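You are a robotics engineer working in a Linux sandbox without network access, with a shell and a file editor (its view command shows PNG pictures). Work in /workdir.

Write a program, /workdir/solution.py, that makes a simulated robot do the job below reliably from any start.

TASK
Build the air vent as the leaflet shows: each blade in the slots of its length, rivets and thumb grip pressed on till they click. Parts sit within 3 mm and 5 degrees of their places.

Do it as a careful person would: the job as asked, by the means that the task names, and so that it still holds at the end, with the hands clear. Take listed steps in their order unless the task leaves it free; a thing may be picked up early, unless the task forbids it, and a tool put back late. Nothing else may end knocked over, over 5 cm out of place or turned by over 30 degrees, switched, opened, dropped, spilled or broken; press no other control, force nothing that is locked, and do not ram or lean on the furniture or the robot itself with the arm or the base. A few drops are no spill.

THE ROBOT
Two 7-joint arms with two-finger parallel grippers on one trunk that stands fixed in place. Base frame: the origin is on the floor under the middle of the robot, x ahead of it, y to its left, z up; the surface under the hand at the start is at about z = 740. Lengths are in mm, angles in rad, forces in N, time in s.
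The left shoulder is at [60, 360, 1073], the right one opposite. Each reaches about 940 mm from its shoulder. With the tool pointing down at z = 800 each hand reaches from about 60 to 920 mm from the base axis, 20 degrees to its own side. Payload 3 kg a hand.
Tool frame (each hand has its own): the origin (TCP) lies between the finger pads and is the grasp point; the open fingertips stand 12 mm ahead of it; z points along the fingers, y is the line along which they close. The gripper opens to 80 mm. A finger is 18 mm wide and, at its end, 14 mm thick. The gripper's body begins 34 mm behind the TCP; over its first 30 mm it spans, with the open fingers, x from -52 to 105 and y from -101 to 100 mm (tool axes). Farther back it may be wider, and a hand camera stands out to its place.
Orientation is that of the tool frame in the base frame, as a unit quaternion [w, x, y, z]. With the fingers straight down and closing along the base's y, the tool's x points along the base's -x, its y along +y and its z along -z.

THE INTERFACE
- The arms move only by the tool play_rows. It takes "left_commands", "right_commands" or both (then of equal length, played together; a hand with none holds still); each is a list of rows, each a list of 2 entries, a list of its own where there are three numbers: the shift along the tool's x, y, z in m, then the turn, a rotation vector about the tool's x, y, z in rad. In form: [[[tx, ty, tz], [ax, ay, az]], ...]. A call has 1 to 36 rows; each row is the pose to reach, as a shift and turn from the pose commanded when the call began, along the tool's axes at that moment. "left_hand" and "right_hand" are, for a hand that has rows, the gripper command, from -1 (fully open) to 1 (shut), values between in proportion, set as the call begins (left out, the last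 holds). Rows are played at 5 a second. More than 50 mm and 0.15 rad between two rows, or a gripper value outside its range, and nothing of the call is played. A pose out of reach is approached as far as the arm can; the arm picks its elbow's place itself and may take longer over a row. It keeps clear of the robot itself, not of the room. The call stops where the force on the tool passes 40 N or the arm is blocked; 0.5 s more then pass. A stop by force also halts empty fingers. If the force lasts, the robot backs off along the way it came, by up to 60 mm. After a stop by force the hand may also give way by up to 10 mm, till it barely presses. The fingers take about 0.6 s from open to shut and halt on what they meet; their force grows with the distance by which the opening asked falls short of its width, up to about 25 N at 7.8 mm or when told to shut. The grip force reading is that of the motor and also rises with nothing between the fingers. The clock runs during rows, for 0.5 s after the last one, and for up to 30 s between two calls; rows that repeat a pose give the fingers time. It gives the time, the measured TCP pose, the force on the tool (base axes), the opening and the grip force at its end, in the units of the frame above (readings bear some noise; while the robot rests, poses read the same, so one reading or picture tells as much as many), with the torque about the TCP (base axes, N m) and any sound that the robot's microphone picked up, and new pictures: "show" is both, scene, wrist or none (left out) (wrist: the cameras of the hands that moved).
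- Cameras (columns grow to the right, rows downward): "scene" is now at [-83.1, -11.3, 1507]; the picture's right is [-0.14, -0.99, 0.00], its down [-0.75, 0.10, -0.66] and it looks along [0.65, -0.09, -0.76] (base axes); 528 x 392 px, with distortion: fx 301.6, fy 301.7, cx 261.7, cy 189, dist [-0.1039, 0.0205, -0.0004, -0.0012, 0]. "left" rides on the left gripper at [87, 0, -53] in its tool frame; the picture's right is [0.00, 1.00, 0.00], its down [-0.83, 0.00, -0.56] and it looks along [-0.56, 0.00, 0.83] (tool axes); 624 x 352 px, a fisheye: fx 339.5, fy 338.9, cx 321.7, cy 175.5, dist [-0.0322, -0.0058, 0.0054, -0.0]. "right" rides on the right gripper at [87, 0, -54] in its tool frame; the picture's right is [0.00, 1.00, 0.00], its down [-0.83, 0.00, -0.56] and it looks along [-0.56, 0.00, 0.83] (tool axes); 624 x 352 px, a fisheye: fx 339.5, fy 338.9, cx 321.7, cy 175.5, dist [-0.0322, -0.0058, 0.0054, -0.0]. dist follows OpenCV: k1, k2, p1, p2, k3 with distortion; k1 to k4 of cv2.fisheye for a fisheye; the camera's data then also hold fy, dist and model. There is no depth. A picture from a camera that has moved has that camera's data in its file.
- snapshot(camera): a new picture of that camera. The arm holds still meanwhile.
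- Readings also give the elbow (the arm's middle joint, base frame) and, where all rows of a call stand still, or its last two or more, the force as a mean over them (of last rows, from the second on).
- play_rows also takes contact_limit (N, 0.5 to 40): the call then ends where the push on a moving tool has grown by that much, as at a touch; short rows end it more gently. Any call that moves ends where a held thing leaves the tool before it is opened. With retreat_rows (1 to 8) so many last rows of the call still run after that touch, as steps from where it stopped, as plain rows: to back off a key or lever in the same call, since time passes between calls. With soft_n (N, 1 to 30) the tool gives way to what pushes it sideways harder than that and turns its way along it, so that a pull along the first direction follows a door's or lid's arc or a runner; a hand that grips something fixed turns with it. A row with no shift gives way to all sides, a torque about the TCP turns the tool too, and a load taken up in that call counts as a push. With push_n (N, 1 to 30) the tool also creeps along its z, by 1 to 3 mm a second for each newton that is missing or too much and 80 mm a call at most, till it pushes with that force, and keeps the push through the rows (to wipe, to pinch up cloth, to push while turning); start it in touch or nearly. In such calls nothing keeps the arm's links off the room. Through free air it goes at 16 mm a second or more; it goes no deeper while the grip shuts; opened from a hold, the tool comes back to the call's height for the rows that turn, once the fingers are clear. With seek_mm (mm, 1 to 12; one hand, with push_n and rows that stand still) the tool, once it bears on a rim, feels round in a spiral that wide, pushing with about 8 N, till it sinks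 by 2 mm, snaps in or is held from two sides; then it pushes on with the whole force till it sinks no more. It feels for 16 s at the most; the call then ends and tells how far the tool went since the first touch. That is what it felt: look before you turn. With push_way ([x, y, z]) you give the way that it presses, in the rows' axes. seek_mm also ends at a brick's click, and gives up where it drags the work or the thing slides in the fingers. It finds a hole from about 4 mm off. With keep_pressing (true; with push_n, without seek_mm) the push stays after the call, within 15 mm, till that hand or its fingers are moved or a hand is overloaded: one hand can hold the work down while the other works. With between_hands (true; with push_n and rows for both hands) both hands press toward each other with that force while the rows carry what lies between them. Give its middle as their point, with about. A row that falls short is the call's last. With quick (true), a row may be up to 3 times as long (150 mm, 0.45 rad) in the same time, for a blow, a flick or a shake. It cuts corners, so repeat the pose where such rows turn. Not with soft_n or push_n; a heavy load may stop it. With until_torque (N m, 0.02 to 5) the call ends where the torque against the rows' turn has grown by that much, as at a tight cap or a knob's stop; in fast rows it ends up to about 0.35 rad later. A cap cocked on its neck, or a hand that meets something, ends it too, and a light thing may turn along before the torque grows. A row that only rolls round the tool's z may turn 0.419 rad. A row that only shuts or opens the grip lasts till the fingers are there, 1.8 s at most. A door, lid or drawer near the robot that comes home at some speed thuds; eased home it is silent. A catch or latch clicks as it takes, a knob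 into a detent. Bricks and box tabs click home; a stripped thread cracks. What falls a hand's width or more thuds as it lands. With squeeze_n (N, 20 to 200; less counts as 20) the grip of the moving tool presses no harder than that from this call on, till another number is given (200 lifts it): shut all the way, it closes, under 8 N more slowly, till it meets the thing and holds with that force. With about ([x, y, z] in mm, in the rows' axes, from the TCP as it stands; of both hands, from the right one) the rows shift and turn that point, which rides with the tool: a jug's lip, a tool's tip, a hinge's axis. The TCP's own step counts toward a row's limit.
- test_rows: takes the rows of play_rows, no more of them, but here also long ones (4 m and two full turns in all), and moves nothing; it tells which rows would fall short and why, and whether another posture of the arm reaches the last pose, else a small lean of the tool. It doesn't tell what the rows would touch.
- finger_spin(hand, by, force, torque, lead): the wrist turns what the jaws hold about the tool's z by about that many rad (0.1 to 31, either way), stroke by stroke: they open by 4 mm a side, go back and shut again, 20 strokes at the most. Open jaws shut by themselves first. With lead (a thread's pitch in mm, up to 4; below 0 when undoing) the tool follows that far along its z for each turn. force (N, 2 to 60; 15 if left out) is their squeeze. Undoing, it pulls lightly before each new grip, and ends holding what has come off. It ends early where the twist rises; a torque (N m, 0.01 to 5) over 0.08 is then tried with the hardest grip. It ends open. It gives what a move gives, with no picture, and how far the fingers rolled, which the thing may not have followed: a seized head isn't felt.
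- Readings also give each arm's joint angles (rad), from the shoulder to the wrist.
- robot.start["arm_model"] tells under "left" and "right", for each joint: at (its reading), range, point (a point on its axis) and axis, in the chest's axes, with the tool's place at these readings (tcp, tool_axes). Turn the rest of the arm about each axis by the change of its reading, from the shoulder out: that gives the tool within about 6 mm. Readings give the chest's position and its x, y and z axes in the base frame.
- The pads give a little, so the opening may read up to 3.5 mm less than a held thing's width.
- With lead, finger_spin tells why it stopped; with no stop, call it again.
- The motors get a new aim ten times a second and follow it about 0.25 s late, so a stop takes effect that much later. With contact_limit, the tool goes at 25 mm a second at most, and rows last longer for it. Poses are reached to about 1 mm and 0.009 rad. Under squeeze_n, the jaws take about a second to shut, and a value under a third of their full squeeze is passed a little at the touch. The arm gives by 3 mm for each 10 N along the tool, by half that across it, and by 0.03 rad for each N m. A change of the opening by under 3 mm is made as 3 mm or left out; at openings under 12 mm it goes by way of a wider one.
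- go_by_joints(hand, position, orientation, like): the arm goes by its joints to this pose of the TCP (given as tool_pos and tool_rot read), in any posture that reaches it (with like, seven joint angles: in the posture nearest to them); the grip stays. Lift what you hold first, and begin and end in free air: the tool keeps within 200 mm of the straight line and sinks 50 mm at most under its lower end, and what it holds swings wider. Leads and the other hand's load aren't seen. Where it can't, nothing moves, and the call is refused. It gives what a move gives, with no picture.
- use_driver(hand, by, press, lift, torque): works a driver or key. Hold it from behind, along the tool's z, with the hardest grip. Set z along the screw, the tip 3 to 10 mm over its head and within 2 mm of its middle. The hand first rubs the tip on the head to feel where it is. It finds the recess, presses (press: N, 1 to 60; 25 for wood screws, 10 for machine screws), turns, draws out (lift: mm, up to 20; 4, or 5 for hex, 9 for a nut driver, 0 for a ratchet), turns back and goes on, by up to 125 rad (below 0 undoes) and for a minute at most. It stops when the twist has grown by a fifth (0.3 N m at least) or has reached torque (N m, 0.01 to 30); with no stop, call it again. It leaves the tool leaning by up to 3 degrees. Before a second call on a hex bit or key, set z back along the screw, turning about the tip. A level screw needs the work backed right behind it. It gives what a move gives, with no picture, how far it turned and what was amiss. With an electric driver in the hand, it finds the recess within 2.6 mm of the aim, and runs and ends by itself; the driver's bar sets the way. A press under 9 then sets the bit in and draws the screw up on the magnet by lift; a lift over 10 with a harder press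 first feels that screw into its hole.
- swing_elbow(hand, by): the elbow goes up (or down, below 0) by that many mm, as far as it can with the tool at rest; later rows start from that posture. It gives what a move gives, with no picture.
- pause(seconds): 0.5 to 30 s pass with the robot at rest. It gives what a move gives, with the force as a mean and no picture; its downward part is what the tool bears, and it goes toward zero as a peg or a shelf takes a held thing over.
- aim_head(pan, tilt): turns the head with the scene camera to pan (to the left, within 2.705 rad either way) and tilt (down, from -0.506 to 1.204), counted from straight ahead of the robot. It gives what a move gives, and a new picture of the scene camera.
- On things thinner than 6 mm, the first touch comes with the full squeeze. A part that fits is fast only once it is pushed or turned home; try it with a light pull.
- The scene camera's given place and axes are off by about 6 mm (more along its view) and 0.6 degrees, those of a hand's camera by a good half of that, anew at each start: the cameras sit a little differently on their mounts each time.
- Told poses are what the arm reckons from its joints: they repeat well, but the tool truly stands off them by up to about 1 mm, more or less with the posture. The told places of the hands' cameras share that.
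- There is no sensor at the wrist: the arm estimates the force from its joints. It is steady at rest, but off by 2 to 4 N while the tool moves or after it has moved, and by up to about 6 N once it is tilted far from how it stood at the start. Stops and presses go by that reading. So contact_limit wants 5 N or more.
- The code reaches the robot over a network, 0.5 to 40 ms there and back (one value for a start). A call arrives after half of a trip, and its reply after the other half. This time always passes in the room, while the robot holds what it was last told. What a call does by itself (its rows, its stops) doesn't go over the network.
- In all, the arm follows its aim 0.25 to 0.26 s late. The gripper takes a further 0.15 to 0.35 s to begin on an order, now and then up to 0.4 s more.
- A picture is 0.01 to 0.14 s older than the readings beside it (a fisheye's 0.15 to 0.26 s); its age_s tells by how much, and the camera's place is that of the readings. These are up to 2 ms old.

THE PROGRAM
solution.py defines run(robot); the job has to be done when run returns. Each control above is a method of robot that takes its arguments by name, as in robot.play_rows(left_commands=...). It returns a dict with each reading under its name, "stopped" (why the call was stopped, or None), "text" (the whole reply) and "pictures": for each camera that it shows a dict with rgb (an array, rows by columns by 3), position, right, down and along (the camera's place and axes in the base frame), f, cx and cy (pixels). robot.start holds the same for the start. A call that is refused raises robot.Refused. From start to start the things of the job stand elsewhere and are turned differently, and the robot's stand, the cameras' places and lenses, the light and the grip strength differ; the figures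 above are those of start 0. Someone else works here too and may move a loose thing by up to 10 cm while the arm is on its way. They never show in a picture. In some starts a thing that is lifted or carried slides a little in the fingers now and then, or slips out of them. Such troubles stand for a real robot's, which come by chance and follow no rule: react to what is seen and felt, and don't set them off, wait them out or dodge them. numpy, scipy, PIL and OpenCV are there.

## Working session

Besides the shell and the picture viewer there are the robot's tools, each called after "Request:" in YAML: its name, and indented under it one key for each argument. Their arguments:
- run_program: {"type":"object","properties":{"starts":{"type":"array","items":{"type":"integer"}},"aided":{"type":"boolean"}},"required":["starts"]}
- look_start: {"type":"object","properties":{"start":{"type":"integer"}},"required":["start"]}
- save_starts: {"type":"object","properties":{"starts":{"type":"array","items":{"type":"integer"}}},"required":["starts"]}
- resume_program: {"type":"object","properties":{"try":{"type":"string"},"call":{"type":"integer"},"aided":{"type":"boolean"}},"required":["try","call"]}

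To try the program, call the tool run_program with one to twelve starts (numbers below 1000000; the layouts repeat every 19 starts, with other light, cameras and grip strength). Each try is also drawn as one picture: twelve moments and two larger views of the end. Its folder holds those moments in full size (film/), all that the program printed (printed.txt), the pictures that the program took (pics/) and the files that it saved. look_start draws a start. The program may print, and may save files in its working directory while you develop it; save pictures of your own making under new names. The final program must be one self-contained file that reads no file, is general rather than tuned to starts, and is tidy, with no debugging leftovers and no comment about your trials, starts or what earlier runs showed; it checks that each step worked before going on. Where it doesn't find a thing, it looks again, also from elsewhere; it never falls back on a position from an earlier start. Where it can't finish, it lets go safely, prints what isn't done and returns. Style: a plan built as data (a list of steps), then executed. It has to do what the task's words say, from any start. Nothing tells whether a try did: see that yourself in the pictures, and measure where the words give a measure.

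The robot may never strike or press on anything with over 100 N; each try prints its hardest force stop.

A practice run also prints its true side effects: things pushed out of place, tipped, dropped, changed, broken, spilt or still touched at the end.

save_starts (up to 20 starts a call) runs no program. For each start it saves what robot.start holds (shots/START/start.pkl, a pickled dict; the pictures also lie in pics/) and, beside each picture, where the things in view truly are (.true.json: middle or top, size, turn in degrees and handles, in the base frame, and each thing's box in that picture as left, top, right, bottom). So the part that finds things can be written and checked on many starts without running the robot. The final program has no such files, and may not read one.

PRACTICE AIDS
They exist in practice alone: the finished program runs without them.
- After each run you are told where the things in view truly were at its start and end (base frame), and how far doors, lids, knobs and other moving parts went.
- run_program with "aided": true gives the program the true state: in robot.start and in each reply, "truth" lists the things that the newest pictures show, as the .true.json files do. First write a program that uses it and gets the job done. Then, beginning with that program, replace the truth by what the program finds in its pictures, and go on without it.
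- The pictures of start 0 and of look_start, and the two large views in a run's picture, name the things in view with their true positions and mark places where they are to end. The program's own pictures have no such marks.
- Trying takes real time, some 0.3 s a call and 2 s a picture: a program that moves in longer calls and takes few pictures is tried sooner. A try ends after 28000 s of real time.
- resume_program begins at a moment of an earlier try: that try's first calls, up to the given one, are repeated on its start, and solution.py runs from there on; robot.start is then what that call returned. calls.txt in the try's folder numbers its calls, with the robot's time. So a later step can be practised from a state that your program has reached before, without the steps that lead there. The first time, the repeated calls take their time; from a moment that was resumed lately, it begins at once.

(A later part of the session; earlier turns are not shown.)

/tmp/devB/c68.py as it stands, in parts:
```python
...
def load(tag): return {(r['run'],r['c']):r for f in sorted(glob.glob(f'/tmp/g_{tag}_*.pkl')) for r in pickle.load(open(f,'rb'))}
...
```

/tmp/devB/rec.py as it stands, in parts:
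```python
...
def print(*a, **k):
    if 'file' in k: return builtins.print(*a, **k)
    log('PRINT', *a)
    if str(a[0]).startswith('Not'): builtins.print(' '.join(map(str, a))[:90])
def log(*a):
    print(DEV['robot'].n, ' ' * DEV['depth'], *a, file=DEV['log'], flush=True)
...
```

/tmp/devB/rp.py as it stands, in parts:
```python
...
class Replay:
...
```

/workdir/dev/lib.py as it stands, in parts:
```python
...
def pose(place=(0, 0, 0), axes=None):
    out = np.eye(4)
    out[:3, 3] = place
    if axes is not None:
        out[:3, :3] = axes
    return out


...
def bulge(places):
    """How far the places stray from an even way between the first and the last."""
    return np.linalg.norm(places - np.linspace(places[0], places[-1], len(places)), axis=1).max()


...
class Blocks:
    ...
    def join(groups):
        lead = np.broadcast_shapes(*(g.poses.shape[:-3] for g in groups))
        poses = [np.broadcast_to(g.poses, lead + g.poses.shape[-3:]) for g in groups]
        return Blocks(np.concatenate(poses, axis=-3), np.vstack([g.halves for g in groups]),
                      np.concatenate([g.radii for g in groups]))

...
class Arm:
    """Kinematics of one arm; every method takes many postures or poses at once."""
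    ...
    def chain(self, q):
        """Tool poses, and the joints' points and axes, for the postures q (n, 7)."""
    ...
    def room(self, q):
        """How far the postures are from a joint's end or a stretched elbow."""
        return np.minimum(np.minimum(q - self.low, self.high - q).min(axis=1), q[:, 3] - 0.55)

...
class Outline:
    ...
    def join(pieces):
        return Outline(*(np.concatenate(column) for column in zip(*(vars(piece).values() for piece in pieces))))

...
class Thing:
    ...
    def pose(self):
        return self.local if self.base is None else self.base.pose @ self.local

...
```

```bash
cd /workdir && cat dev/src/20_arm.py; cd dev; python3 - <<'E'
from rp import *
run='034_start194'
r=Replay(run,0,0)
for i in range(742,760):
    n,kw,rep=r.cs[i-r.off]
    kw={k:(len(v) if 'commands' in k else np.round(v,2).tolist() if isinstance(v,list) else v) for k,v in kw.items()}
    print(i,n,kw)
    if isinstance(rep,dict) and 'right_width' in rep: print('     R',rep['right_tool_pos'],rep['right_joint angles'],rep['right_width'],rep['right_elbow'],'L',rep['left_tool_pos'],rep['time_s'])
    elif isinstance(rep,str): print('    ',rep)
print(r.cs[747-r.off][2]['text'])
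E
```

```text
# ---------------------------------------------------------------- the arms

FINGERTIP = 12.4
POINTING_DOWN = turn(Y, np.pi)
CAMERA_MOUNT = pose((86.6, 0, -53.4), squared_up(np.array([[0, -.8264, -.563], [1, 0, 0], [0, -.563, .8264]])))
HAND_BODY = Blocks.join([
    Blocks.of(((-16, -95, -60), (16, 95, -40), 6), ((-20, -92, -92), (20, 92, -60), 11),
              ((-53, -20, -86), (-25, 20, -46)), ((0, 0, -175), (0, 0, -140), 48),
              ((20, -8, -102), (80, 8, -70))),
    Blocks.of(((-15, -15, -28), (15, 15, 1))).at(CAMERA_MOUNT)])
EASY_POSTURE = np.array([0.0, 0.0, 0.25, 2.0, 0.0, 0.9, -0.8])
POSTURE_WEIGHTS = np.array([0.15, 0.15, 1.0, 0.1, 0.25, 0.1, 0.05])


@functools.lru_cache(maxsize=200)
def finger_blocks(opening):
    half = opening / 2
    return Blocks.of(*[box for s in (-1, 1) for box in (
        ((-6, s * half, 9), (6, s * (half + 14), FINGERTIP)),
        ((-9.5, s * half, -5), (9.5, s * (half + 14), 9.5)),
        ((-10, s * (half + 8), -13), (10, s * (half + 20), -5)),
        ((-10.5, s * (half + 8), -36), (10.5, s * (half + 27), -13)))])


def hand_blocks(opening):
    return Blocks.join([finger_blocks(opening), HAND_BODY])


def tool_pose(place, yaw, pitch=0.0):
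    """The fingers point down; at yaw 0 the camera looks ahead, and more pitch raises its view."""
    return pose(place) @ turn(Z, yaw) @ turn(Y, -pitch) @ POINTING_DOWN


def viewing_pose(target, distance, yaw, pitch=0.0):
    """The tool pose that has target in the middle of the hand camera's picture."""
    tool = tool_pose((0, 0, 0), yaw, pitch)
    return pose(np.asarray(target, float) - carry(tool @ CAMERA_MOUNT, distance * Z)) @ tool


class Arm:
    """Kinematics of one arm; every method takes many postures or poses at once."""

    def __init__(self, model, chest):
        self.rest = np.array(model['at'])
        self.low, self.high = np.array(model['range']).T
        self.points = carry(chest, model['point'])
        self.axes = unit(np.array(model['axis']) @ chest[:3, :3].T)
        self.tool = chest @ pose(model['tcp'], squared_up(np.array(model['tool_axes']).T))
        self.shoulder = self.points[0]

    def chain(self, q):
        """Tool poses, and the joints' points and axes, for the postures q (n, 7)."""
        t = np.tile(np.eye(4), (len(q), 1, 1))
        points, axes = np.empty((2, len(q), 7, 3))
        for k, (point, axis) in enumerate(zip(self.points, self.axes)):
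            points[:, k] = t[:, :3, :3] @ point + t[:, :3, 3]
            axes[:, k] = t[:, :3, :3] @ axis
            angle = (q[:, k] - self.rest[k])[:, None, None]
            skew = np.cross(np.eye(3), axis)
            joint = np.tile(np.eye(4), (len(q), 1, 1))
            joint[:, :3, :3] += np.sin(angle) * skew + (1 - np.cos(angle)) * (skew @ skew)
            joint[:, :3, 3] = point - joint[:, :3, :3] @ point
            t = t @ joint
        return t @ self.tool, points, axes

    def follow(self, goals, q, ease=0.0, rounds=8):
        """Postures that reach the goals from q, and which of them do; ease draws them to an easy posture."""
        q = np.array(q, float)
        for k in range(rounds + 1):
            tools, points, axes = self.chain(q)
            error = np.hstack([(goals[:, :3, 3] - tools[:, :3, 3]) / 400, Rotation.from_matrix(
                goals[:, :3, :3] @ tools[:, :3, :3].swapaxes(1, 2)).as_rotvec()])
            if k == rounds:
                break
            jacobian = np.concatenate([np.cross(axes, tools[:, None, :3, 3] - points) / 400, axes], axis=2)
            solver = jacobian @ np.linalg.inv(jacobian.swapaxes(1, 2) @ jacobian + 2e-4 * np.eye(6))
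            wish = (EASY_POSTURE - q) * POSTURE_WEIGHTS
            wish += 3 * (np.maximum(self.low + 0.5 - q, 0) - np.maximum(q - self.high + 0.5, 0))
            wish *= ease if k < rounds - 4 else 0.0
            move = wish + (solver @ (error - np.einsum('nk,nkl->nl', wish, jacobian))[..., None])[..., 0]
            move *= np.minimum(1, 0.4 / (np.abs(move).max(axis=1, keepdims=True) + 1e-9))
            q = np.clip(q + move, self.low, self.high)
        return q, np.linalg.norm(error, axis=1) < 0.003

    def solve(self, goals):
        """Easy postures for the goals, with their room to spare (rad; below 0: out of reach)."""
        goals = np.asarray(goals)
        q = np.tile(EASY_POSTURE, (len(goals), 1))
        q[:, 0] = self.rest[0] + self.axes[0, 2] * (
            np.arctan2(*(goals[:, 1::-1, 3] - self.shoulder[1::-1]).T) - heading(self.tool[:3, 3] - self.shoulder))
        q[:, 2] = 0
        tools, _, axes = self.chain(q)
        twist = Rotation.from_matrix(goals[:, :3, :3] @ tools[:, :3, :3].swapaxes(1, 2)).as_quat()
        roll = 2 * np.arctan2((twist[:, :3] * axes[:, 6]).sum(axis=1), twist[:, 3])
        q[:, 6] = np.clip(q[:, 6] + (roll + np.pi) % (2 * np.pi) - np.pi, self.low[6], self.high[6])
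        q, reached = self.follow(goals, q, ease=0.5, rounds=26)
        return q, np.where(reached, self.room(q), -1.0)

    def room(self, q):
        """How far the postures are from a joint's end or a stretched elbow."""
        return np.minimum(np.minimum(q - self.low, self.high - q).min(axis=1), q[:, 3] - 0.55)

    def links(self, q):
        """Blocks round the upper arm, forearm and wrist."""
        tools, points, axes = self.chain(q)
        ends = [(points[:, 1], points[:, 3], 75), (points[:, 3], points[:, 5], 70),
                (points[:, 5] - 55 * axes[:, 5], points[:, 5] + 55 * axes[:, 5], 52)]
        back = unit(points[:, 6] - tools[:, :3, 3])
        ends.append((points[:, 6] + 70 * back, points[:, 6] + 145 * back, 50))
        poses = np.tile(np.eye(4), (len(q), len(ends), 1, 1))
        for k, (a, b, _) in enumerate(ends):
            along = unit(b - a)
            across = unit(np.cross(along, [0.31, 0.57, 0.76]))
            poses[:, k, :3] = np.stack([along, across, np.cross(along, across), (a + b) / 2], axis=-1)
        halves = np.array([[np.linalg.norm(b[0] - a[0]) / 2, 0, 0] for a, b, _ in ends])
        return Blocks(poses, halves, np.array([radius for _, _, radius in ends], float))


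742 play_rows {'right_commands': 1, 'right_hand': 1.0}
     R [458.5, -74.1, 757.0] [0.202, 0.604, 0.36, 2.555, 0.038, -0.367, -0.506] 25.5 [291.9, -282.9, 1288.9] L [429.7, 360.1, 1220.4] 1384.2
743 play_rows {'right_commands': 9}
     R [458.8, -74.5, 802.0] [0.133, 0.452, 0.429, 2.611, 0.019, -0.271, -0.464] 25.5 [258.9, -299.1, 1323.9] L [429.8, 360.1, 1220.3] 1386.6
744 go_by_joints {'hand': 'right', 'position': [460.0, -100.0, 870.0], 'orientation': [0.34, -0.62, 0.62, 0.34], 'like': [0.03, 0.23, 0.32, 2.51, 1.59, 0.85, -2.64]}
     it found no way there; nothing moved
745 play_rows {'right_commands': 36}
     R [455.9, -104.7, 862.4] [-1.101, 1.084, 1.199, 2.644, -0.284, 0.108, -1.381] 25.5 [260.9, -587.2, 1193.9] L [429.7, 360.1, 1220.4] 1395.4
746 play_rows {'right_commands': 1}
     R [460.2, -100.3, 870.1] [-1.112, 1.124, 1.204, 2.644, -0.304, 0.082, -1.412] 25.5 [261.0, -593.0, 1183.0] L [429.7, 360.0, 1220.4] 1396.1
747 go_by_joints {'hand': 'right', 'position': [364.56, -152.87, 731.24], 'orientation': [-0.09, 0.65, -0.65, -0.39], 'like': [-0.54, 0.73, 0.76, 2.56, 0.66, 0.46, -2.07]}
     R [408.2, -110.5, 787.6] [-0.97, 1.07, 1.051, 2.634, 0.012, 0.166, -1.73] 25.5 [287.2, -563.9, 1189.1] L [429.9, 359.7, 1220.4] 1397.5
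748 pause {'seconds': 0.5}
     R [409.3, -110.6, 787.9] [-0.972, 1.073, 1.051, 2.63, 0.01, 0.168, -1.73] 25.5 [287.0, -565.0, 1187.9] L [429.7, 360.1, 1220.4] 1398.5
749 pause {'seconds': 0.5}
     R [409.2, -110.8, 787.9] [-0.97, 1.072, 1.051, 2.632, 0.01, 0.168, -1.728] 25.5 [287.0, -565.1, 1189.0] L [429.7, 360.0, 1220.4] 1399.5
750 play_rows {'right_commands': 12, 'contact_limit': 12}
     R [409.1, -110.2, 823.1] [-1.047, 1.019, 1.152, 2.672, 0.023, 0.211, -1.677] 25.5 [269.0, -570.9, 1209.9] L [429.7, 360.1, 1220.4] 1402.4
751 go_by_joints {'hand': 'right', 'position': [459.13, -154.33, 838.1], 'orientation': [-0.25, 0.65, -0.61, -0.38], 'like': [-1.15, 0.99, 1.18, 2.56, 0.01, 0.41, -1.69]}
     R [459.1, -154.6, 838.0] [-1.148, 0.991, 1.182, 2.559, 0.005, 0.415, -1.686] 25.5 [244.9, -586.1, 1220.0] L [429.7, 360.0, 1220.4] 1409.5
752 go_by_joints {'hand': 'right', 'position': [422.75, -184.93, 787.36], 'orientation': [0.09, -0.63, 0.7, 0.33], 'like': [-0.8, 0.61, 0.95, 2.58, 0.37, 0.47, -1.69]}
     R [422.7, -185.3, 787.1] [-0.808, 0.62, 0.951, 2.576, 0.346, 0.466, -1.677] 25.5 [262.1, -474.1, 1303.0] L [429.7, 360.2, 1220.4] 1410.8
753 go_by_joints {'hand': 'right', 'position': [449.89, -204.92, 831.5], 'orientation': [0.08, -0.58, 0.78, 0.23], 'like': [-0.45, 0.23, 0.71, 2.59, 0.73, 0.52, -1.7]}
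     R [450.0, -204.8, 831.9] [-0.45, 0.232, 0.71, 2.592, 0.733, 0.522, -1.703] 25.5 [204.0, -369.9, 1365.9] L [429.7, 360.3, 1220.3] 1412.2
754 go_by_joints {'hand': 'right', 'position': [460.0, -100.0, 1135.0], 'orientation': [0.4, -0.47, 0.74, 0.25], 'like': [0.24, -0.52, 0.25, 2.63, 1.46, 0.62, -1.72]}
     R [459.6, -99.6, 1135.3] [0.246, -0.522, 0.243, 2.625, 1.45, 0.625, -1.712] 25.5 [-30.0, -362.0, 1387.0] L [429.7, 360.1, 1220.3] 1414.4
755 go_by_joints {'hand': 'right', 'position': [460.0, -100.0, 835.0], 'orientation': [0.4, -0.47, 0.74, 0.25], 'like': [0.19, 0.27, 0.25, 2.56, 2.29, 0.72, -2.91]}
     R [459.8, -99.9, 834.5] [0.175, 0.271, 0.264, 2.559, 2.281, 0.719, -2.909] 25.5 [215.0, -311.0, 1355.9] L [429.9, 360.1, 1220.3] 1416.7
756 go_by_joints {'hand': 'left', 'position': [437.76, -39.46, 911.2], 'orientation': [0.1, 0.55, 0.82, -0.07], 'like': [0.48, 0.19, 0.33, 2.38, 0.1, 0.35, -0.47]}
     R [460.1, -100.4, 835.0] [0.175, 0.269, 0.264, 2.559, 2.279, 0.719, -2.906] 25.5 [215.0, -311.0, 1355.9] L [437.6, -40.1, 910.6] 1419.3
757 pause {'seconds': 0.8}
     R [460.2, -100.0, 835.3] [0.175, 0.269, 0.264, 2.559, 2.279, 0.719, -2.906] 25.5 [215.0, -311.0, 1355.9] L [437.7, -39.8, 910.7] 1420.6
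758 snapshot {'camera': 'left'}
759 go_by_joints {'hand': 'left', 'position': [483.4, -51.01, 860.48], 'orientation': [-0.1, 0.2, 0.87, -0.45], 'like': [0.21, 0.54, 0.39, 2.07, 1.13, 0.86, -0.81]}
     R [460.2, -99.8, 835.3] [0.176, 0.269, 0.264, 2.559, 2.279, 0.719, -2.906] 25.5 [215.0, -311.0, 1355.9] L [483.2, -51.0, 860.6] 1423.2
time_s: 1397.5
left_tool_pos: [429.9, 359.7, 1220.4]
left_tool_rot: [-0.001, -0.001, 1.0, -0.002]
left_ft_force: [-1.1, -2.5, -1.8]
left_torque: [0.24, -0.43, -0.14]
left_width: 80.0
left_gripper_force: 0.0
left_joint angles: [-0.241, -0.604, 0.176, 2.255, 0.103, 1.485, -0.105]
left_elbow: [-46.1, 319.1, 1379.1]
right_tool_pos: [408.2, -110.5, 787.6]
right_tool_rot: [-0.248, 0.65, -0.613, -0.375]
right_ft_force: [-3.2, 0.9, 1.6]
right_torque: [-0.05, 0.02, -0.41]
right_width: 25.5
right_gripper_force: 37.7
right_joint angles: [-0.97, 1.07, 1.051, 2.634, 0.012, 0.166, -1.73]
right_elbow: [287.2, -563.9, 1189.1]
chest position: [0.0, -0.6, 1073.1]
chest axes: [[1.0, 0.0001, -0.0002], [-0.0001, 1.0, 0.0007], [0.0002, -0.0007, 1.0]]
head pan, tilt: [0.084, 0.908]
stops so far: 1, the hardest at 98 N
stopped (right hand): the force on the tool passed its limit at 98 N (the readings are from after the stop); the commanded pose is now the measured one
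```

```bash
cd /workdir/dev; sed -n 1,40p dv.py; grep -h REFUSED ../runs/0[23]*/log.txt | sed 's/^[0-9]* *//' | sort | uniq -c | sort -rn | head
```

```text
import sys,pickle,glob,os,time; sys.path.insert(0,'/workdir/dev')
from lib import *
import lib
from vis import save,tile,load
np.set_printoptions(suppress=True,linewidth=200,precision=2)
def calls(run):
    import io; f=io.BytesIO(b''.join(open(g,'rb').read() for g in sorted(glob.glob(f'/workdir/runs/{run}/calls.pkl*')))); out=[]
    while True:
        try: n,kw,rep=pickle.load(f)
        except EOFError: return out
        if isinstance(rep,dict) and rep.get('pictures'):
            for p in rep['pictures'].values(): p['rgb']=cv2.imdecode(p['rgb'],1)
        out.append((n,kw,rep))
class Fake:
    class Refused(Exception): pass
    def __init__(s,start): s.start=start
def views(run):
    cs=calls(run); r=Fake(cs[0][2]); H={h:Hand(r,h) for h in('left','right')}; V=[]
    for i,(n,kw,rep) in enumerate(cs[1:],1):
        if not isinstance(rep,dict): continue
        if 'left_width' in rep:
            for h in H.values(): h.note(rep)
        if n=='snapshot' and kw['camera'] in H:
            h=H[kw['camera']]; p=rep['pictures'][h.side]; tool=h.told_camera(p)@inverse(h.told_mount)
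            v=View(p,tool,h.mount,finger_blocks(h.opening).grown(0.7).at(tool)); v.side=h.side; v.opening=h.opening; v.call=i; V.append(v)
    return H,V
def plane(v,T,xr,yr,res,img=None):
    xs=np.arange(xr[0],xr[1]+1e-9,res); ys=np.arange(yr[1],yr[0]-1e-9,-res)
    P=carry(T,np.stack([*np.meshgrid(xs,ys),np.zeros((len(ys),len(xs)))],-1)); uv=v.pixels(P).astype(np.float32)
    return cv2.remap(v.rgb if img is None else img,uv,None,cv2.INTER_CUBIC)
def bright(im,g=0.65): return (255*(im/255.)**g).astype(np.uint8)
def overlay(S,k=2,crop=True,pad=25,g=0.65):
    v=S[0].view; im=bright(cv2.resize(v.rgb,None,fx=k,fy=k,interpolation=cv2.INTER_CUBIC),g); U=[]
    for s in S:
        if s.shown is None: s.measure(1.5)
        if not len(s.found): continue
        uv=v.pixels(carry(placed(s.chain),s.shown.points)); good=s.found.copy(); good[s.found]=abs(s.misses())<1; U.append(uv)
        for u,gd in zip(uv,good):
            c=tuple(int(round((x+.5)*k-.5)) for x in u); cv2.rectangle(im,c,(c[0]+1,c[1]+1) if k>2 else c,(0,255,0) if gd else (255,0,0),-1)
    if crop and U:
     24 REFUSED go_by_joints it found no way there; nothing moved
```

```bash
cd /workdir/dev; cat > c75.py <<'E'
from dv import *
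import io
def calls(run):
    f=io.BytesIO(b''.join(open(g,'rb').read() for g in sorted(glob.glob(f'/workdir/runs/{run}/calls.pkl*')))); out=[]
    while True:
        try: n,kw,rep=pickle.load(f)
        except EOFError: return out
        if isinstance(rep,dict): rep.pop('pictures',None)
        out.append((n,kw,rep))
R=[]
for d in sorted(glob.glob('/workdir/runs/0[23]*')):
    run=d.split('/')[-1]; cs=calls(run)
    if not cs: continue
    l=open(d+'/log.txt').readline().split(); off=int(l[0]) if l[1]=='BEGIN' else 0
    last=cs[0][2]
    for i,(n,kw,rep) in enumerate(cs):
        if n=='go_by_joints':
            h=kw['hand']; after=rep
            if isinstance(rep,str):
                j=i+1
                while j+1<len(cs) and cs[j][0]=='play_rows' and len(cs[j][1].get(h+'_commands',[]))==36: j+=1
                after=cs[j][2] if j<len(cs) else last
            R.append(dict(run=run,c=i+off,h=h,q0=np.array(last[h+'_joint angles']),like=np.array(kw['like']),q1=np.array(after[h+'_joint angles']),ref=isinstance(rep,str),p0=last[h+'_tool_pos'],p=kw['position'],w=last[h+'_width'],dt=after['time_s']-last['time_s'],stopped=after['stopped'],
               o=last[('left' if h=='right' else 'right')+'_tool_pos'],oq=last[('left' if h=='right' else 'right')+'_joint angles'],start={k:cs[0][2].get(k) for k in ('arm_model','chest position','chest axes')}))
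        if isinstance(rep,dict) and 'left_width' in rep: last=rep
pickle.dump(R,open('/tmp/gbj.pkl','wb'))
print(len(R),len({r['run'] for r in R}))
e=np.array([np.abs(r['q1']-r['like']).max() for r in R if not r['ref']]); print(np.percentile(e,[50,90,99,99.9,100]))
for r in R:
    d=np.abs(r['q1']-r['like']).max()
    if r['ref'] or d>0.12: print(r['run'],r['c'],r['h'][0],'REF' if r['ref'] else '','dq %.2f off %.2f'%(np.abs(r['q0']-r['like']).max(),d),'w',r['w'],np.round(r['p0']),np.round(r['p']),np.round(r['o']),(r['stopped'] or '')[:50])
E
python3 c75.py
```

```text
8208 71
[0.01 0.04 0.1  0.25 1.55]
020_start20 192 r  dq 1.19 off 0.14 w 80.2 [ 481. -252. 1019.] [404. -91. 887.] [506.  -0. 813.] 
020_start24 40 l  dq 0.70 off 0.17 w 80.0 [581.  22. 919.] [475. 289. 886.] [ 430. -360. 1220.] 
020_start24 377 r  dq 1.59 off 0.17 w 11.5 [406. -96. 847.] [ 450. -180.  880.] [360.  32. 837.] 
020_start28 303 r  dq 1.04 off 0.13 w 80.0 [ 442. -223.  893.] [ 442. -225.  893.] [588.  76. 900.] 
020_start29 272 l REF dq 1.31 off 0.20 w 79.6 [561. -65. 813.] [ 430.  360. 1220.] [ 476. -153.  884.] 
020_start30 40 l  dq 0.44 off 0.16 w 80.0 [523.  35. 919.] [485. 266. 886.] [ 430. -360. 1220.] 
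020_start30 246 l  dq 2.18 off 0.31 w 80.0 [430. 159. 885.] [425. 286. 838.] [527.  70. 812.] 
022_start45 155 r  dq 0.72 off 0.13 w 80.1 [ 403. -157.  890.] [ 428. -176.  909.] [448. -13. 813.] 
023_start107 165 l  dq 1.73 off 0.16 w 79.9 [489.  77. 950.] [498.  56. 950.] [ 430. -360. 1220.] 
023_start108 133 l  dq 4.52 off 0.13 w 79.9 [486.  55. 950.] [510.  55. 949.] [ 430. -360. 1220.] 
027_start133 139 l  dq 1.65 off 0.16 w 79.8 [421. 207. 928.] [510. 244. 927.] [ 430. -360. 1220.] 
027_start136 34 l  dq 1.19 off 0.13 w 80.0 [416.  70. 919.] [421.  70. 919.] [ 430. -360. 1220.] 
027_start136 232 r  dq 0.21 off 0.19 w 79.5 [324. -40. 923.] [323. -40. 887.] [425.  49. 813.] 
027_start137 277 r  dq 1.85 off 0.12 w 2.6 [255. 211. 847.] [ 450. -180.  880.] [386. 269. 866.] 
027_start138 335 l  dq 0.99 off 0.19 w 0.0 [479. 167. 778.] [454. 153. 918.] [ 430. -360. 1220.] 
027_start138 342 l  dq 1.56 off 0.15 w 79.9 [434. 253. 917.] [521. 253. 918.] [ 430. -360. 1220.] 
027_start144 267 l  dq 1.88 off 0.20 w 80.1 [436. 163. 886.] [424. 286. 838.] [533.  74. 812.] 
027_start144 300 l  dq 1.75 off 0.13 w 79.8 [459. 141. 915.] [491. 218. 914.] [ 430. -360. 1220.] 
027_start149 149 l  dq 1.66 off 0.12 w 79.7 [427. 170. 928.] [516. 207. 927.] [ 430. -360. 1220.] 
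027_start149 920 r  dq 0.79 off 0.12 w 80.0 [ 357. -172.  828.] [ 369. -200.  828.] [677.  20. 823.] 
028_start153 216 r  dq 1.19 off 0.14 w 79.9 [ 480. -252. 1020.] [402. -90. 887.] [504.   0. 813.] 
028_start153 613 l  dq 1.49 off 0.14 w 79.9 [520.  72. 980.] [ 410. -195.  848.] [ 410. -250.  805.] 
028_start153 660 r  dq 1.07 off 0.12 w 79.9 [ 681. -217.  831.] [ 648. -229.  809.] [ 430.  360. 1220.] 
028_start154 302 r REF dq 0.48 off 0.33 w 80.0 [ 482. -216.  984.] [ 539. -197.  884.] [ 625. -107.  813.] 
028_start155 204 r  dq 0.19 off 0.25 w 80.1 [324. -37. 923.] [325. -37. 887.] [427.  52. 813.] 
028_start156 571 r  dq 1.59 off 1.55 w 3.8 [ 806. -308.  799.] [ 410. -250.  805.] [569. 228. 903.] stopped (right hand): the held thing left the tool
028_start158 347 r  dq 2.49 off 0.19 w 79.5 [ 445. -178.  884.] [ 502. -253.  893.] [ 430.  360. 1220.] 
028_start158 528 l  dq 0.82 off 0.12 w 79.9 [368. 181. 833.] [379. 208. 833.] [ 430. -360. 1220.] 
028_start160 439 r  dq 1.17 off 0.14 w 17.6 [410. 118. 836.] [ 531.  -41. 1095.] [409. 174. 818.] 
028_start160 510 r  dq 1.17 off 0.14 w 17.6 [410. 118. 836.] [ 531.  -41. 1095.] [409. 173. 818.] 
028_start160 709 r  dq 0.26 off 0.16 w 25.6 [ 529. -378.  802.] [ 529. -378.  836.] [ 430.  360. 1220.] 
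028_start160 710 r REF dq 1.32 off 1.03 w 25.6 [ 529. -379.  837.] [ 479. -208.  788.] [ 430.  360. 1220.] 
028_start160 712 r REF dq 2.10 off 2.22 w 25.6 [ 479. -207.  788.] [410.  50. 835.] [ 430.  360. 1220.] 
028_start163 304 l  dq 2.21 off 0.35 w 80.0 [433. 156. 885.] [424. 286. 838.] [528.  68. 812.] 
028_start164 754 r  dq 4.93 off 0.15 w 79.9 [ 726. -169.  832.] [ 670. -185.  902.] [ 430.  360. 1220.] 
028_start164 763 r  dq 0.37 off 0.25 w 25.6 [ 728. -170.  802.] [ 670. -187.  902.] [ 430.  360. 1220.] 
028_start164 764 r REF dq 1.68 off 0.06 w 25.6 [ 670. -186.  902.] [ 581. -268.  791.] [ 430.  360. 1220.] 
028_start166 276 r REF dq 0.45 off 0.29 w 80.0 [ 499. -187.  984.] [ 555. -165.  884.] [644. -78. 813.] 
028_start166 362 r  dq 0.48 off 0.48 w 0.0 [ 840. -390.  802.] [ 778. -364.  929.] [608.  99. 900.] stopped (right hand): the held thing left the tool
031_start173 540 r  dq 0.82 off 0.12 w 79.4 [ 394. -248.  833.] [ 405. -274.  833.] [644.  10. 822.] 
031_start176 416 r  dq 1.57 off 0.12 w 12.0 [466.  53. 914.] [520. -72. 980.] [410. 132. 837.] 
031_start176 538 l  dq 1.20 off 0.82 w 3.6 [ 390. -123.  810.] [410.  50. 805.] [ 430. -360. 1220.] stopped (left hand): the held thing left the tool;
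031_start180 336 r  dq 1.03 off 0.12 w 80.1 [ 439. -220.  893.] [ 440. -222.  893.] [589.  76. 901.] 
031_start182 278 l  dq 2.19 off 0.35 w 79.7 [432. 158. 886.] [424. 286. 838.] [528.  68. 812.] 
031_start182 437 l  dq 0.91 off 0.13 w 3.5 [ 458. -184.  800.] [ 460. -200.  805.] [ 430. -360. 1220.] 
031_start183 712 r  dq 4.90 off 0.17 w 80.0 [ 728. -170.  832.] [ 670. -186.  902.] [ 430.  360. 1220.] 
031_start183 713 r  dq 0.30 off 0.13 w 80.0 [ 670. -187.  902.] [ 727. -170.  802.] [ 430.  360. 1220.] 
031_start184 762 r REF dq 2.16 off 1.28 w 25.5 [ 565. -475.  802.] [614. 111. 935.] [ 430.  360. 1220.] 
031_start188 371 l  dq 1.66 off 0.13 w 79.4 [ 430.  360. 1220.] [448.  81. 900.] [545. -13. 820.] 
033_start190 682 l  dq 1.23 off 0.13 w 37.4 [ 410. -212.  860.] [ 540.   -0. 1124.] [ 410. -266.  833.] 
033_start192 532 r  dq 0.82 off 0.12 w 79.9 [ 397. -246.  833.] [ 407. -272.  833.] [635.   8. 823.] 
033_start192 605 r REF dq 1.48 off 0.16 w 23.4 [520. -72. 980.] [467.   3. 802.] [746. -40. 903.] 
033_start193 34 l  dq 1.19 off 0.13 w 80.0 [415.  72. 919.] [421.  72. 919.] [ 430. -360. 1220.] 
033_start193 204 r  dq 0.23 off 0.25 w 80.0 [322. -36. 922.] [323. -36. 887.] [425.  53. 814.] 
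033_start194 577 r  dq 1.55 off 0.15 w 79.8 [ 499. -109.  904.] [ 368. -181.  843.] [ 430.  360. 1220.] 
033_start194 580 r  dq 0.84 off 0.20 w 79.8 [ 369. -181.  843.] [ 379. -208.  843.] [ 430.  360. 1220.] 
033_start196 325 r  dq 2.49 off 0.16 w 79.8 [ 444. -182.  884.] [ 502. -253.  893.] [ 430.  360. 1220.] 
033_start196 702 r  dq 3.39 off 0.21 w 79.4 [ 340. -275.  828.] [ 331. -290.  809.] [ 430.  360. 1220.] 
033_start198 424 l REF dq 1.36 off 0.28 w 11.5 [546. 140. 870.] [643.  62. 924.] [410. 118. 836.] 
033_start198 489 r  dq 1.18 off 0.14 w 17.5 [410. 118. 837.] [ 531.  -41. 1096.] [410. 174. 817.] 
033_start198 606 r  dq 1.17 off 0.13 w 17.8 [410. 118. 837.] [ 531.  -41. 1094.] [410. 172. 817.] 
033_start198 662 r  dq 0.22 off 0.12 w 25.5 [ 529. -378.  802.] [ 529. -378.  837.] [ 430.  360. 1220.] 
033_start201 176 r REF dq 2.08 off 0.27 w 79.9 [536.  11. 812.] [ 430. -360. 1220.] [486. 280. 818.] 
033_start204 274 r REF dq 0.20 off 0.25 w 79.9 [ 594. -218.  899.] [ 555. -163.  884.] [645. -76. 813.] 
034_start194 576 r  dq 1.55 off 0.14 w 79.8 [ 499. -109.  904.] [ 368. -181.  843.] [ 430.  360. 1220.] 
034_start194 579 r  dq 0.84 off 0.20 w 79.8 [ 368. -181.  843.] [ 379. -208.  843.] [ 430.  360. 1220.] 
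034_start194 744 r REF dq 2.17 off 1.89 w 25.5 [459. -74. 802.] [ 460. -100.  870.] [ 430.  360. 1220.] 
034_start194 747 r  dq 0.96 off 0.65 w 25.5 [ 460. -100.  870.] [ 365. -153.  731.] [ 430.  360. 1220.] stopped (right hand): the force on the tool passed
034_start194 794 l REF dq 1.07 off 0.23 w 80.0 [568. 108. 821.] [ 430.  360. 1220.] [568. -30. 902.] 
```

```bash
cd /workdir/dev; cat > c76.py <<'E'
from dv import *
R=pickle.load(open('/tmp/gbj.pkl','rb'))
st={}
for r in R:
    if r['start']['arm_model']: st[r['run'].split('start')[1]]=r['start']
rows=[]
for r in R:
    s=st.get(r['run'].split('start')[1])
    if not s: continue
    arm=Arm(s['arm_model'][r['h']],pose(s['chest position'],np.array(s['chest axes']).T))
    q=np.linspace(r['q0'],r['like'],30); T=arm.chain(q)[0]; P=T[:,:3,3]
    sink=P[[0,-1],2].min()-P[:,2].min(); tilt=np.arccos(np.clip(-T[:,2,2],-1,1))
    rows.append((r,sink,bulge(P),tilt[0],tilt[-1],tilt.max(),arm.room(q).min()))
    if r['ref']: print(r['run'],r['c'],'sink %.0f bulge %.0f tilt %.2f %.2f max %.2f room %.2f'%rows[-1][1:],r['q0'],r['like'])
print(arm.low,arm.high)
A=np.array([x[1:] for x in rows if not x[0]['ref']]); print(np.percentile(A,[0,1,50,99,99.9,100],axis=0))
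for x in rows:
    r=x[0]
    if not r['ref'] and x[1]>22: print('ok',r['run'],r['c'],r['w'],'sink %.0f bulge %.0f tilt %.2f %.2f max %.2f room %.2f'%x[1:],'dt %.1f dq %.2f'%(r['dt'],np.abs(r['q0']-r['like']).max()))
E
python3 c76.py | cut -c1-220 | head -70
```

```text
020_start29 272 sink 0 bulge 120 tilt 0.01 0.00 max 0.06 room 0.78 [ 0.48  0.7   0.24  1.77 -0.26  0.71 -0.81] [-0.25 -0.61  0.19  2.26  0.11  1.48 -0.11]
028_start154 302 sink 0 bulge 11 tilt 0.50 0.50 max 0.52 room 0.29 [ 0.12 -0.29  0.26  2.74  0.93  0.33 -1.23] [ 0.11  0.18  0.32  2.48  1.37  0.12 -1.71]
028_start160 710 sink 0 bulge 19 tilt 0.43 0.31 max 0.43 room 0.33 [ 0.27  0.29 -0.15  2.68  0.52 -0.25 -0.13] [ 0.34  0.34  0.09  2.52  1.26  0.21 -1.44]
028_start160 712 sink 14 bulge 57 tilt 0.31 1.00 max 1.00 room 0.39 [-0.42  0.44  0.69  2.64  0.22 -0.02 -0.66] [ 0.41  0.4   0.32  2.35  1.99  0.67 -2.76]
028_start164 764 sink 0 bulge 40 tilt 0.80 0.32 max 0.80 room 0.37 [-0.64  0.71  0.71  2.14 -1.15 -0.2  -2.91] [-0.41  0.54  0.5   2.26  0.15  0.44 -1.23]
028_start166 276 sink 0 bulge 9 tilt 0.50 0.50 max 0.51 room 0.36 [ 0.19 -0.21  0.24  2.68  0.86  0.28 -1.13] [ 0.1   0.24  0.38  2.42  1.24  0.07 -1.55]
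031_start184 762 sink 9 bulge 89 tilt 0.42 1.00 max 1.00 room 0.39 [ 0.24  0.49 -0.3   2.49  0.51 -0.19  0.09] [ 0.23  0.63  0.44  1.76  1.26  0.6  -2.07]
033_start192 605 sink 0 bulge 13 tilt 0.00 0.36 max 0.36 room 0.84 [ 0.31  0.1   0.25  2.2  -0.03  0.84  0.58] [ 0.56  0.5   0.22  2.16 -0.82  0.65 -0.9 ]
033_start198 424 sink 0 bulge 5 tilt 0.49 0.00 max 0.49 room 0.85 [ 0.08  0.35  0.24  2.19  0.57  0.81 -1.25] [ 0.26  0.49  0.24  1.79 -0.14  0.88  0.11]
033_start201 176 sink 0 bulge 107 tilt 0.00 0.00 max 0.08 room 0.78 [ 0.37  0.58  0.29  2.   -0.28  0.59 -2.19] [-0.25 -0.61  0.19  2.26  0.11  1.48 -0.11]
033_start204 274 sink 0 bulge 2 tilt 0.50 0.50 max 0.50 room 0.62 [ 0.01  0.23  0.31  2.38  1.04  0.18 -1.48] [ 0.1   0.24  0.38  2.42  1.24  0.07 -1.55]
034_start194 744 sink 18 bulge 90 tilt 0.42 1.00 max 1.00 room 0.30 [ 0.13  0.45  0.43  2.61  0.02 -0.27 -0.46] [ 0.03  0.23  0.32  2.51  1.59  0.85 -2.64]
034_start194 794 sink 0 bulge 83 tilt 0.03 0.00 max 0.05 room 0.78 [ 0.24  0.47  0.21  2.17 -0.2   0.5  -0.07] [-0.25 -0.61  0.18  2.26  0.11  1.48 -0.11]
[-2.86 -1.73 -2.86  0.1  -2.86 -0.58 -3.65] [2.86 1.73 2.86 3.04 2.86 3.12 2.08]
[[  0.     0.     0.     0.     0.     0.01]
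 [  0.     0.     0.     0.     0.     0.13]
 [  0.    16.57   0.3    0.3    0.3    0.67]
 [ 17.49 134.67   0.98   0.97   1.     1.12]
 [ 30.26 147.97   1.19   1.19   1.25   1.21]
 [ 33.83 150.08   1.58   1.61   1.61   1.22]]
ok 020_start28 373 3.5 sink 26 bulge 43 tilt 0.00 0.79 max 0.79 room 0.46 dt 2.8 dq 0.91
ok 026_start128 532 3.8 sink 25 bulge 52 tilt 0.00 0.79 max 0.79 room 0.50 dt 2.0 dq 0.68
ok 026_start128 701 25.6 sink 29 bulge 46 tilt 0.42 1.00 max 1.00 room 0.37 dt 3.1 dq 1.45
ok 027_start137 277 2.6 sink 31 bulge 68 tilt 0.78 0.00 max 0.78 room 0.22 dt 4.0 dq 1.85
ok 027_start137 503 11.8 sink 27 bulge 36 tilt 0.73 0.00 max 0.73 room 0.44 dt 2.1 dq 0.84
ok 027_start137 750 79.9 sink 28 bulge 42 tilt 0.50 0.79 max 0.79 room 0.38 dt 3.2 dq 1.00
ok 027_start138 919 79.9 sink 23 bulge 52 tilt 0.50 0.86 max 0.86 room 0.30 dt 4.8 dq 2.10
ok 027_start149 726 79.9 sink 23 bulge 38 tilt 0.56 0.30 max 0.56 room 0.27 dt 3.7 dq 2.24
ok 027_start149 955 11.7 sink 24 bulge 38 tilt 0.89 0.35 max 0.89 room 0.49 dt 4.0 dq 1.17
ok 028_start153 49 79.9 sink 34 bulge 37 tilt 0.30 0.30 max 0.30 room 0.33 dt 3.3 dq 1.81
ok 028_start153 542 3.6 sink 25 bulge 43 tilt 0.00 0.79 max 0.79 room 0.46 dt 2.9 dq 0.91
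ok 028_start153 623 11.9 sink 31 bulge 37 tilt 0.76 0.00 max 0.76 room 0.41 dt 1.9 dq 0.86
ok 028_start156 393 79.9 sink 25 bulge 40 tilt 0.50 0.76 max 0.76 room 0.42 dt 3.3 dq 0.97
ok 028_start156 403 11.4 sink 32 bulge 41 tilt 0.77 0.00 max 0.77 room 0.40 dt 2.7 dq 0.88
ok 028_start157 604 79.9 sink 24 bulge 55 tilt 0.50 0.88 max 0.88 room 0.29 dt 4.8 dq 2.14
ok 028_start163 485 3.8 sink 25 bulge 43 tilt 0.00 0.79 max 0.79 room 0.46 dt 2.9 dq 0.91
ok 028_start164 641 3.6 sink 28 bulge 41 tilt 0.00 0.79 max 0.79 room 0.46 dt 2.8 dq 1.01
ok 028_start164 754 79.9 sink 34 bulge 83 tilt 0.00 0.80 max 0.80 room 0.30 dt 12.4 dq 4.93
ok 028_start164 782 38.5 sink 25 bulge 35 tilt 1.19 0.50 max 1.19 room 0.63 dt 3.6 dq 1.97
ok 028_start167 404 3.3 sink 25 bulge 39 tilt 0.00 0.79 max 0.79 room 0.50 dt 3.3 dq 1.12
ok 031_start172 557 3.7 sink 25 bulge 43 tilt 0.00 0.79 max 0.79 room 0.46 dt 2.9 dq 0.90
ok 031_start172 628 11.5 sink 31 bulge 37 tilt 0.76 0.00 max 0.76 room 0.41 dt 1.9 dq 0.86
ok 031_start173 434 80.0 sink 25 bulge 76 tilt 0.50 0.86 max 0.86 room 0.31 dt 4.9 dq 2.46
ok 031_start176 640 80.0 sink 24 bulge 57 tilt 0.50 0.88 max 0.88 room 0.30 dt 4.7 dq 2.19
ok 031_start181 538 3.3 sink 29 bulge 34 tilt 0.00 0.79 max 0.79 room 0.23 dt 2.8 dq 0.96
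ok 031_start182 437 3.5 sink 26 bulge 43 tilt 0.00 0.79 max 0.79 room 0.46 dt 2.9 dq 0.91
ok 031_start183 712 80.0 sink 30 bulge 82 tilt 0.00 0.80 max 0.80 room 0.30 dt 18.3 dq 4.90
ok 031_start183 739 37.5 sink 24 bulge 33 tilt 1.19 0.50 max 1.19 room 0.63 dt 3.7 dq 2.02
ok 031_start187 734 12.0 sink 25 bulge 37 tilt 0.93 0.37 max 0.93 room 0.41 dt 4.1 dq 1.20
ok 031_start188 560 11.4 sink 24 bulge 31 tilt 0.77 0.00 max 0.77 room 0.29 dt 2.1 dq 0.79
ok 031_start188 629 11.8 sink 32 bulge 44 tilt 0.76 0.00 max 0.76 room 0.36 dt 2.1 dq 1.04
ok 031_start188 681 25.5 sink 23 bulge 60 tilt 0.42 1.00 max 1.00 room 0.81 dt 3.4 dq 1.84
ok 031_start188 697 12.2 sink 25 bulge 66 tilt 0.98 0.00 max 0.98 room 0.47 dt 4.2 dq 2.18
ok 033_start194 429 79.8 sink 27 bulge 42 tilt 0.50 0.77 max 0.77 room 0.40 dt 3.4 dq 1.00
ok 033_start194 439 11.5 sink 31 bulge 40 tilt 0.76 0.00 max 0.76 room 0.40 dt 2.1 dq 0.88
ok 033_start194 640 80.0 sink 30 bulge 44 tilt 0.50 0.79 max 0.79 room 0.39 dt 3.4 dq 1.01
ok 033_start201 458 3.3 sink 25 bulge 43 tilt 0.00 0.79 max 0.79 room 0.46 dt 2.9 dq 0.92
ok 033_start202 663 80.1 sink 23 bulge 68 tilt 0.00 0.80 max 0.80 room 0.16 dt 7.3 dq 4.98
ok 033_start202 689 38.5 sink 24 bulge 34 tilt 1.19 0.50 max 1.19 room 0.63 dt 3.6 dq 1.99
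ok 033_start205 389 3.4 sink 25 bulge 39 tilt 0.00 0.79 max 0.79 room 0.50 dt 3.2 dq 1.12
ok 033_start206 694 12.0 sink 24 bulge 38 tilt 0.94 0.37 max 0.94 room 0.42 dt 9.5 dq 1.20
```

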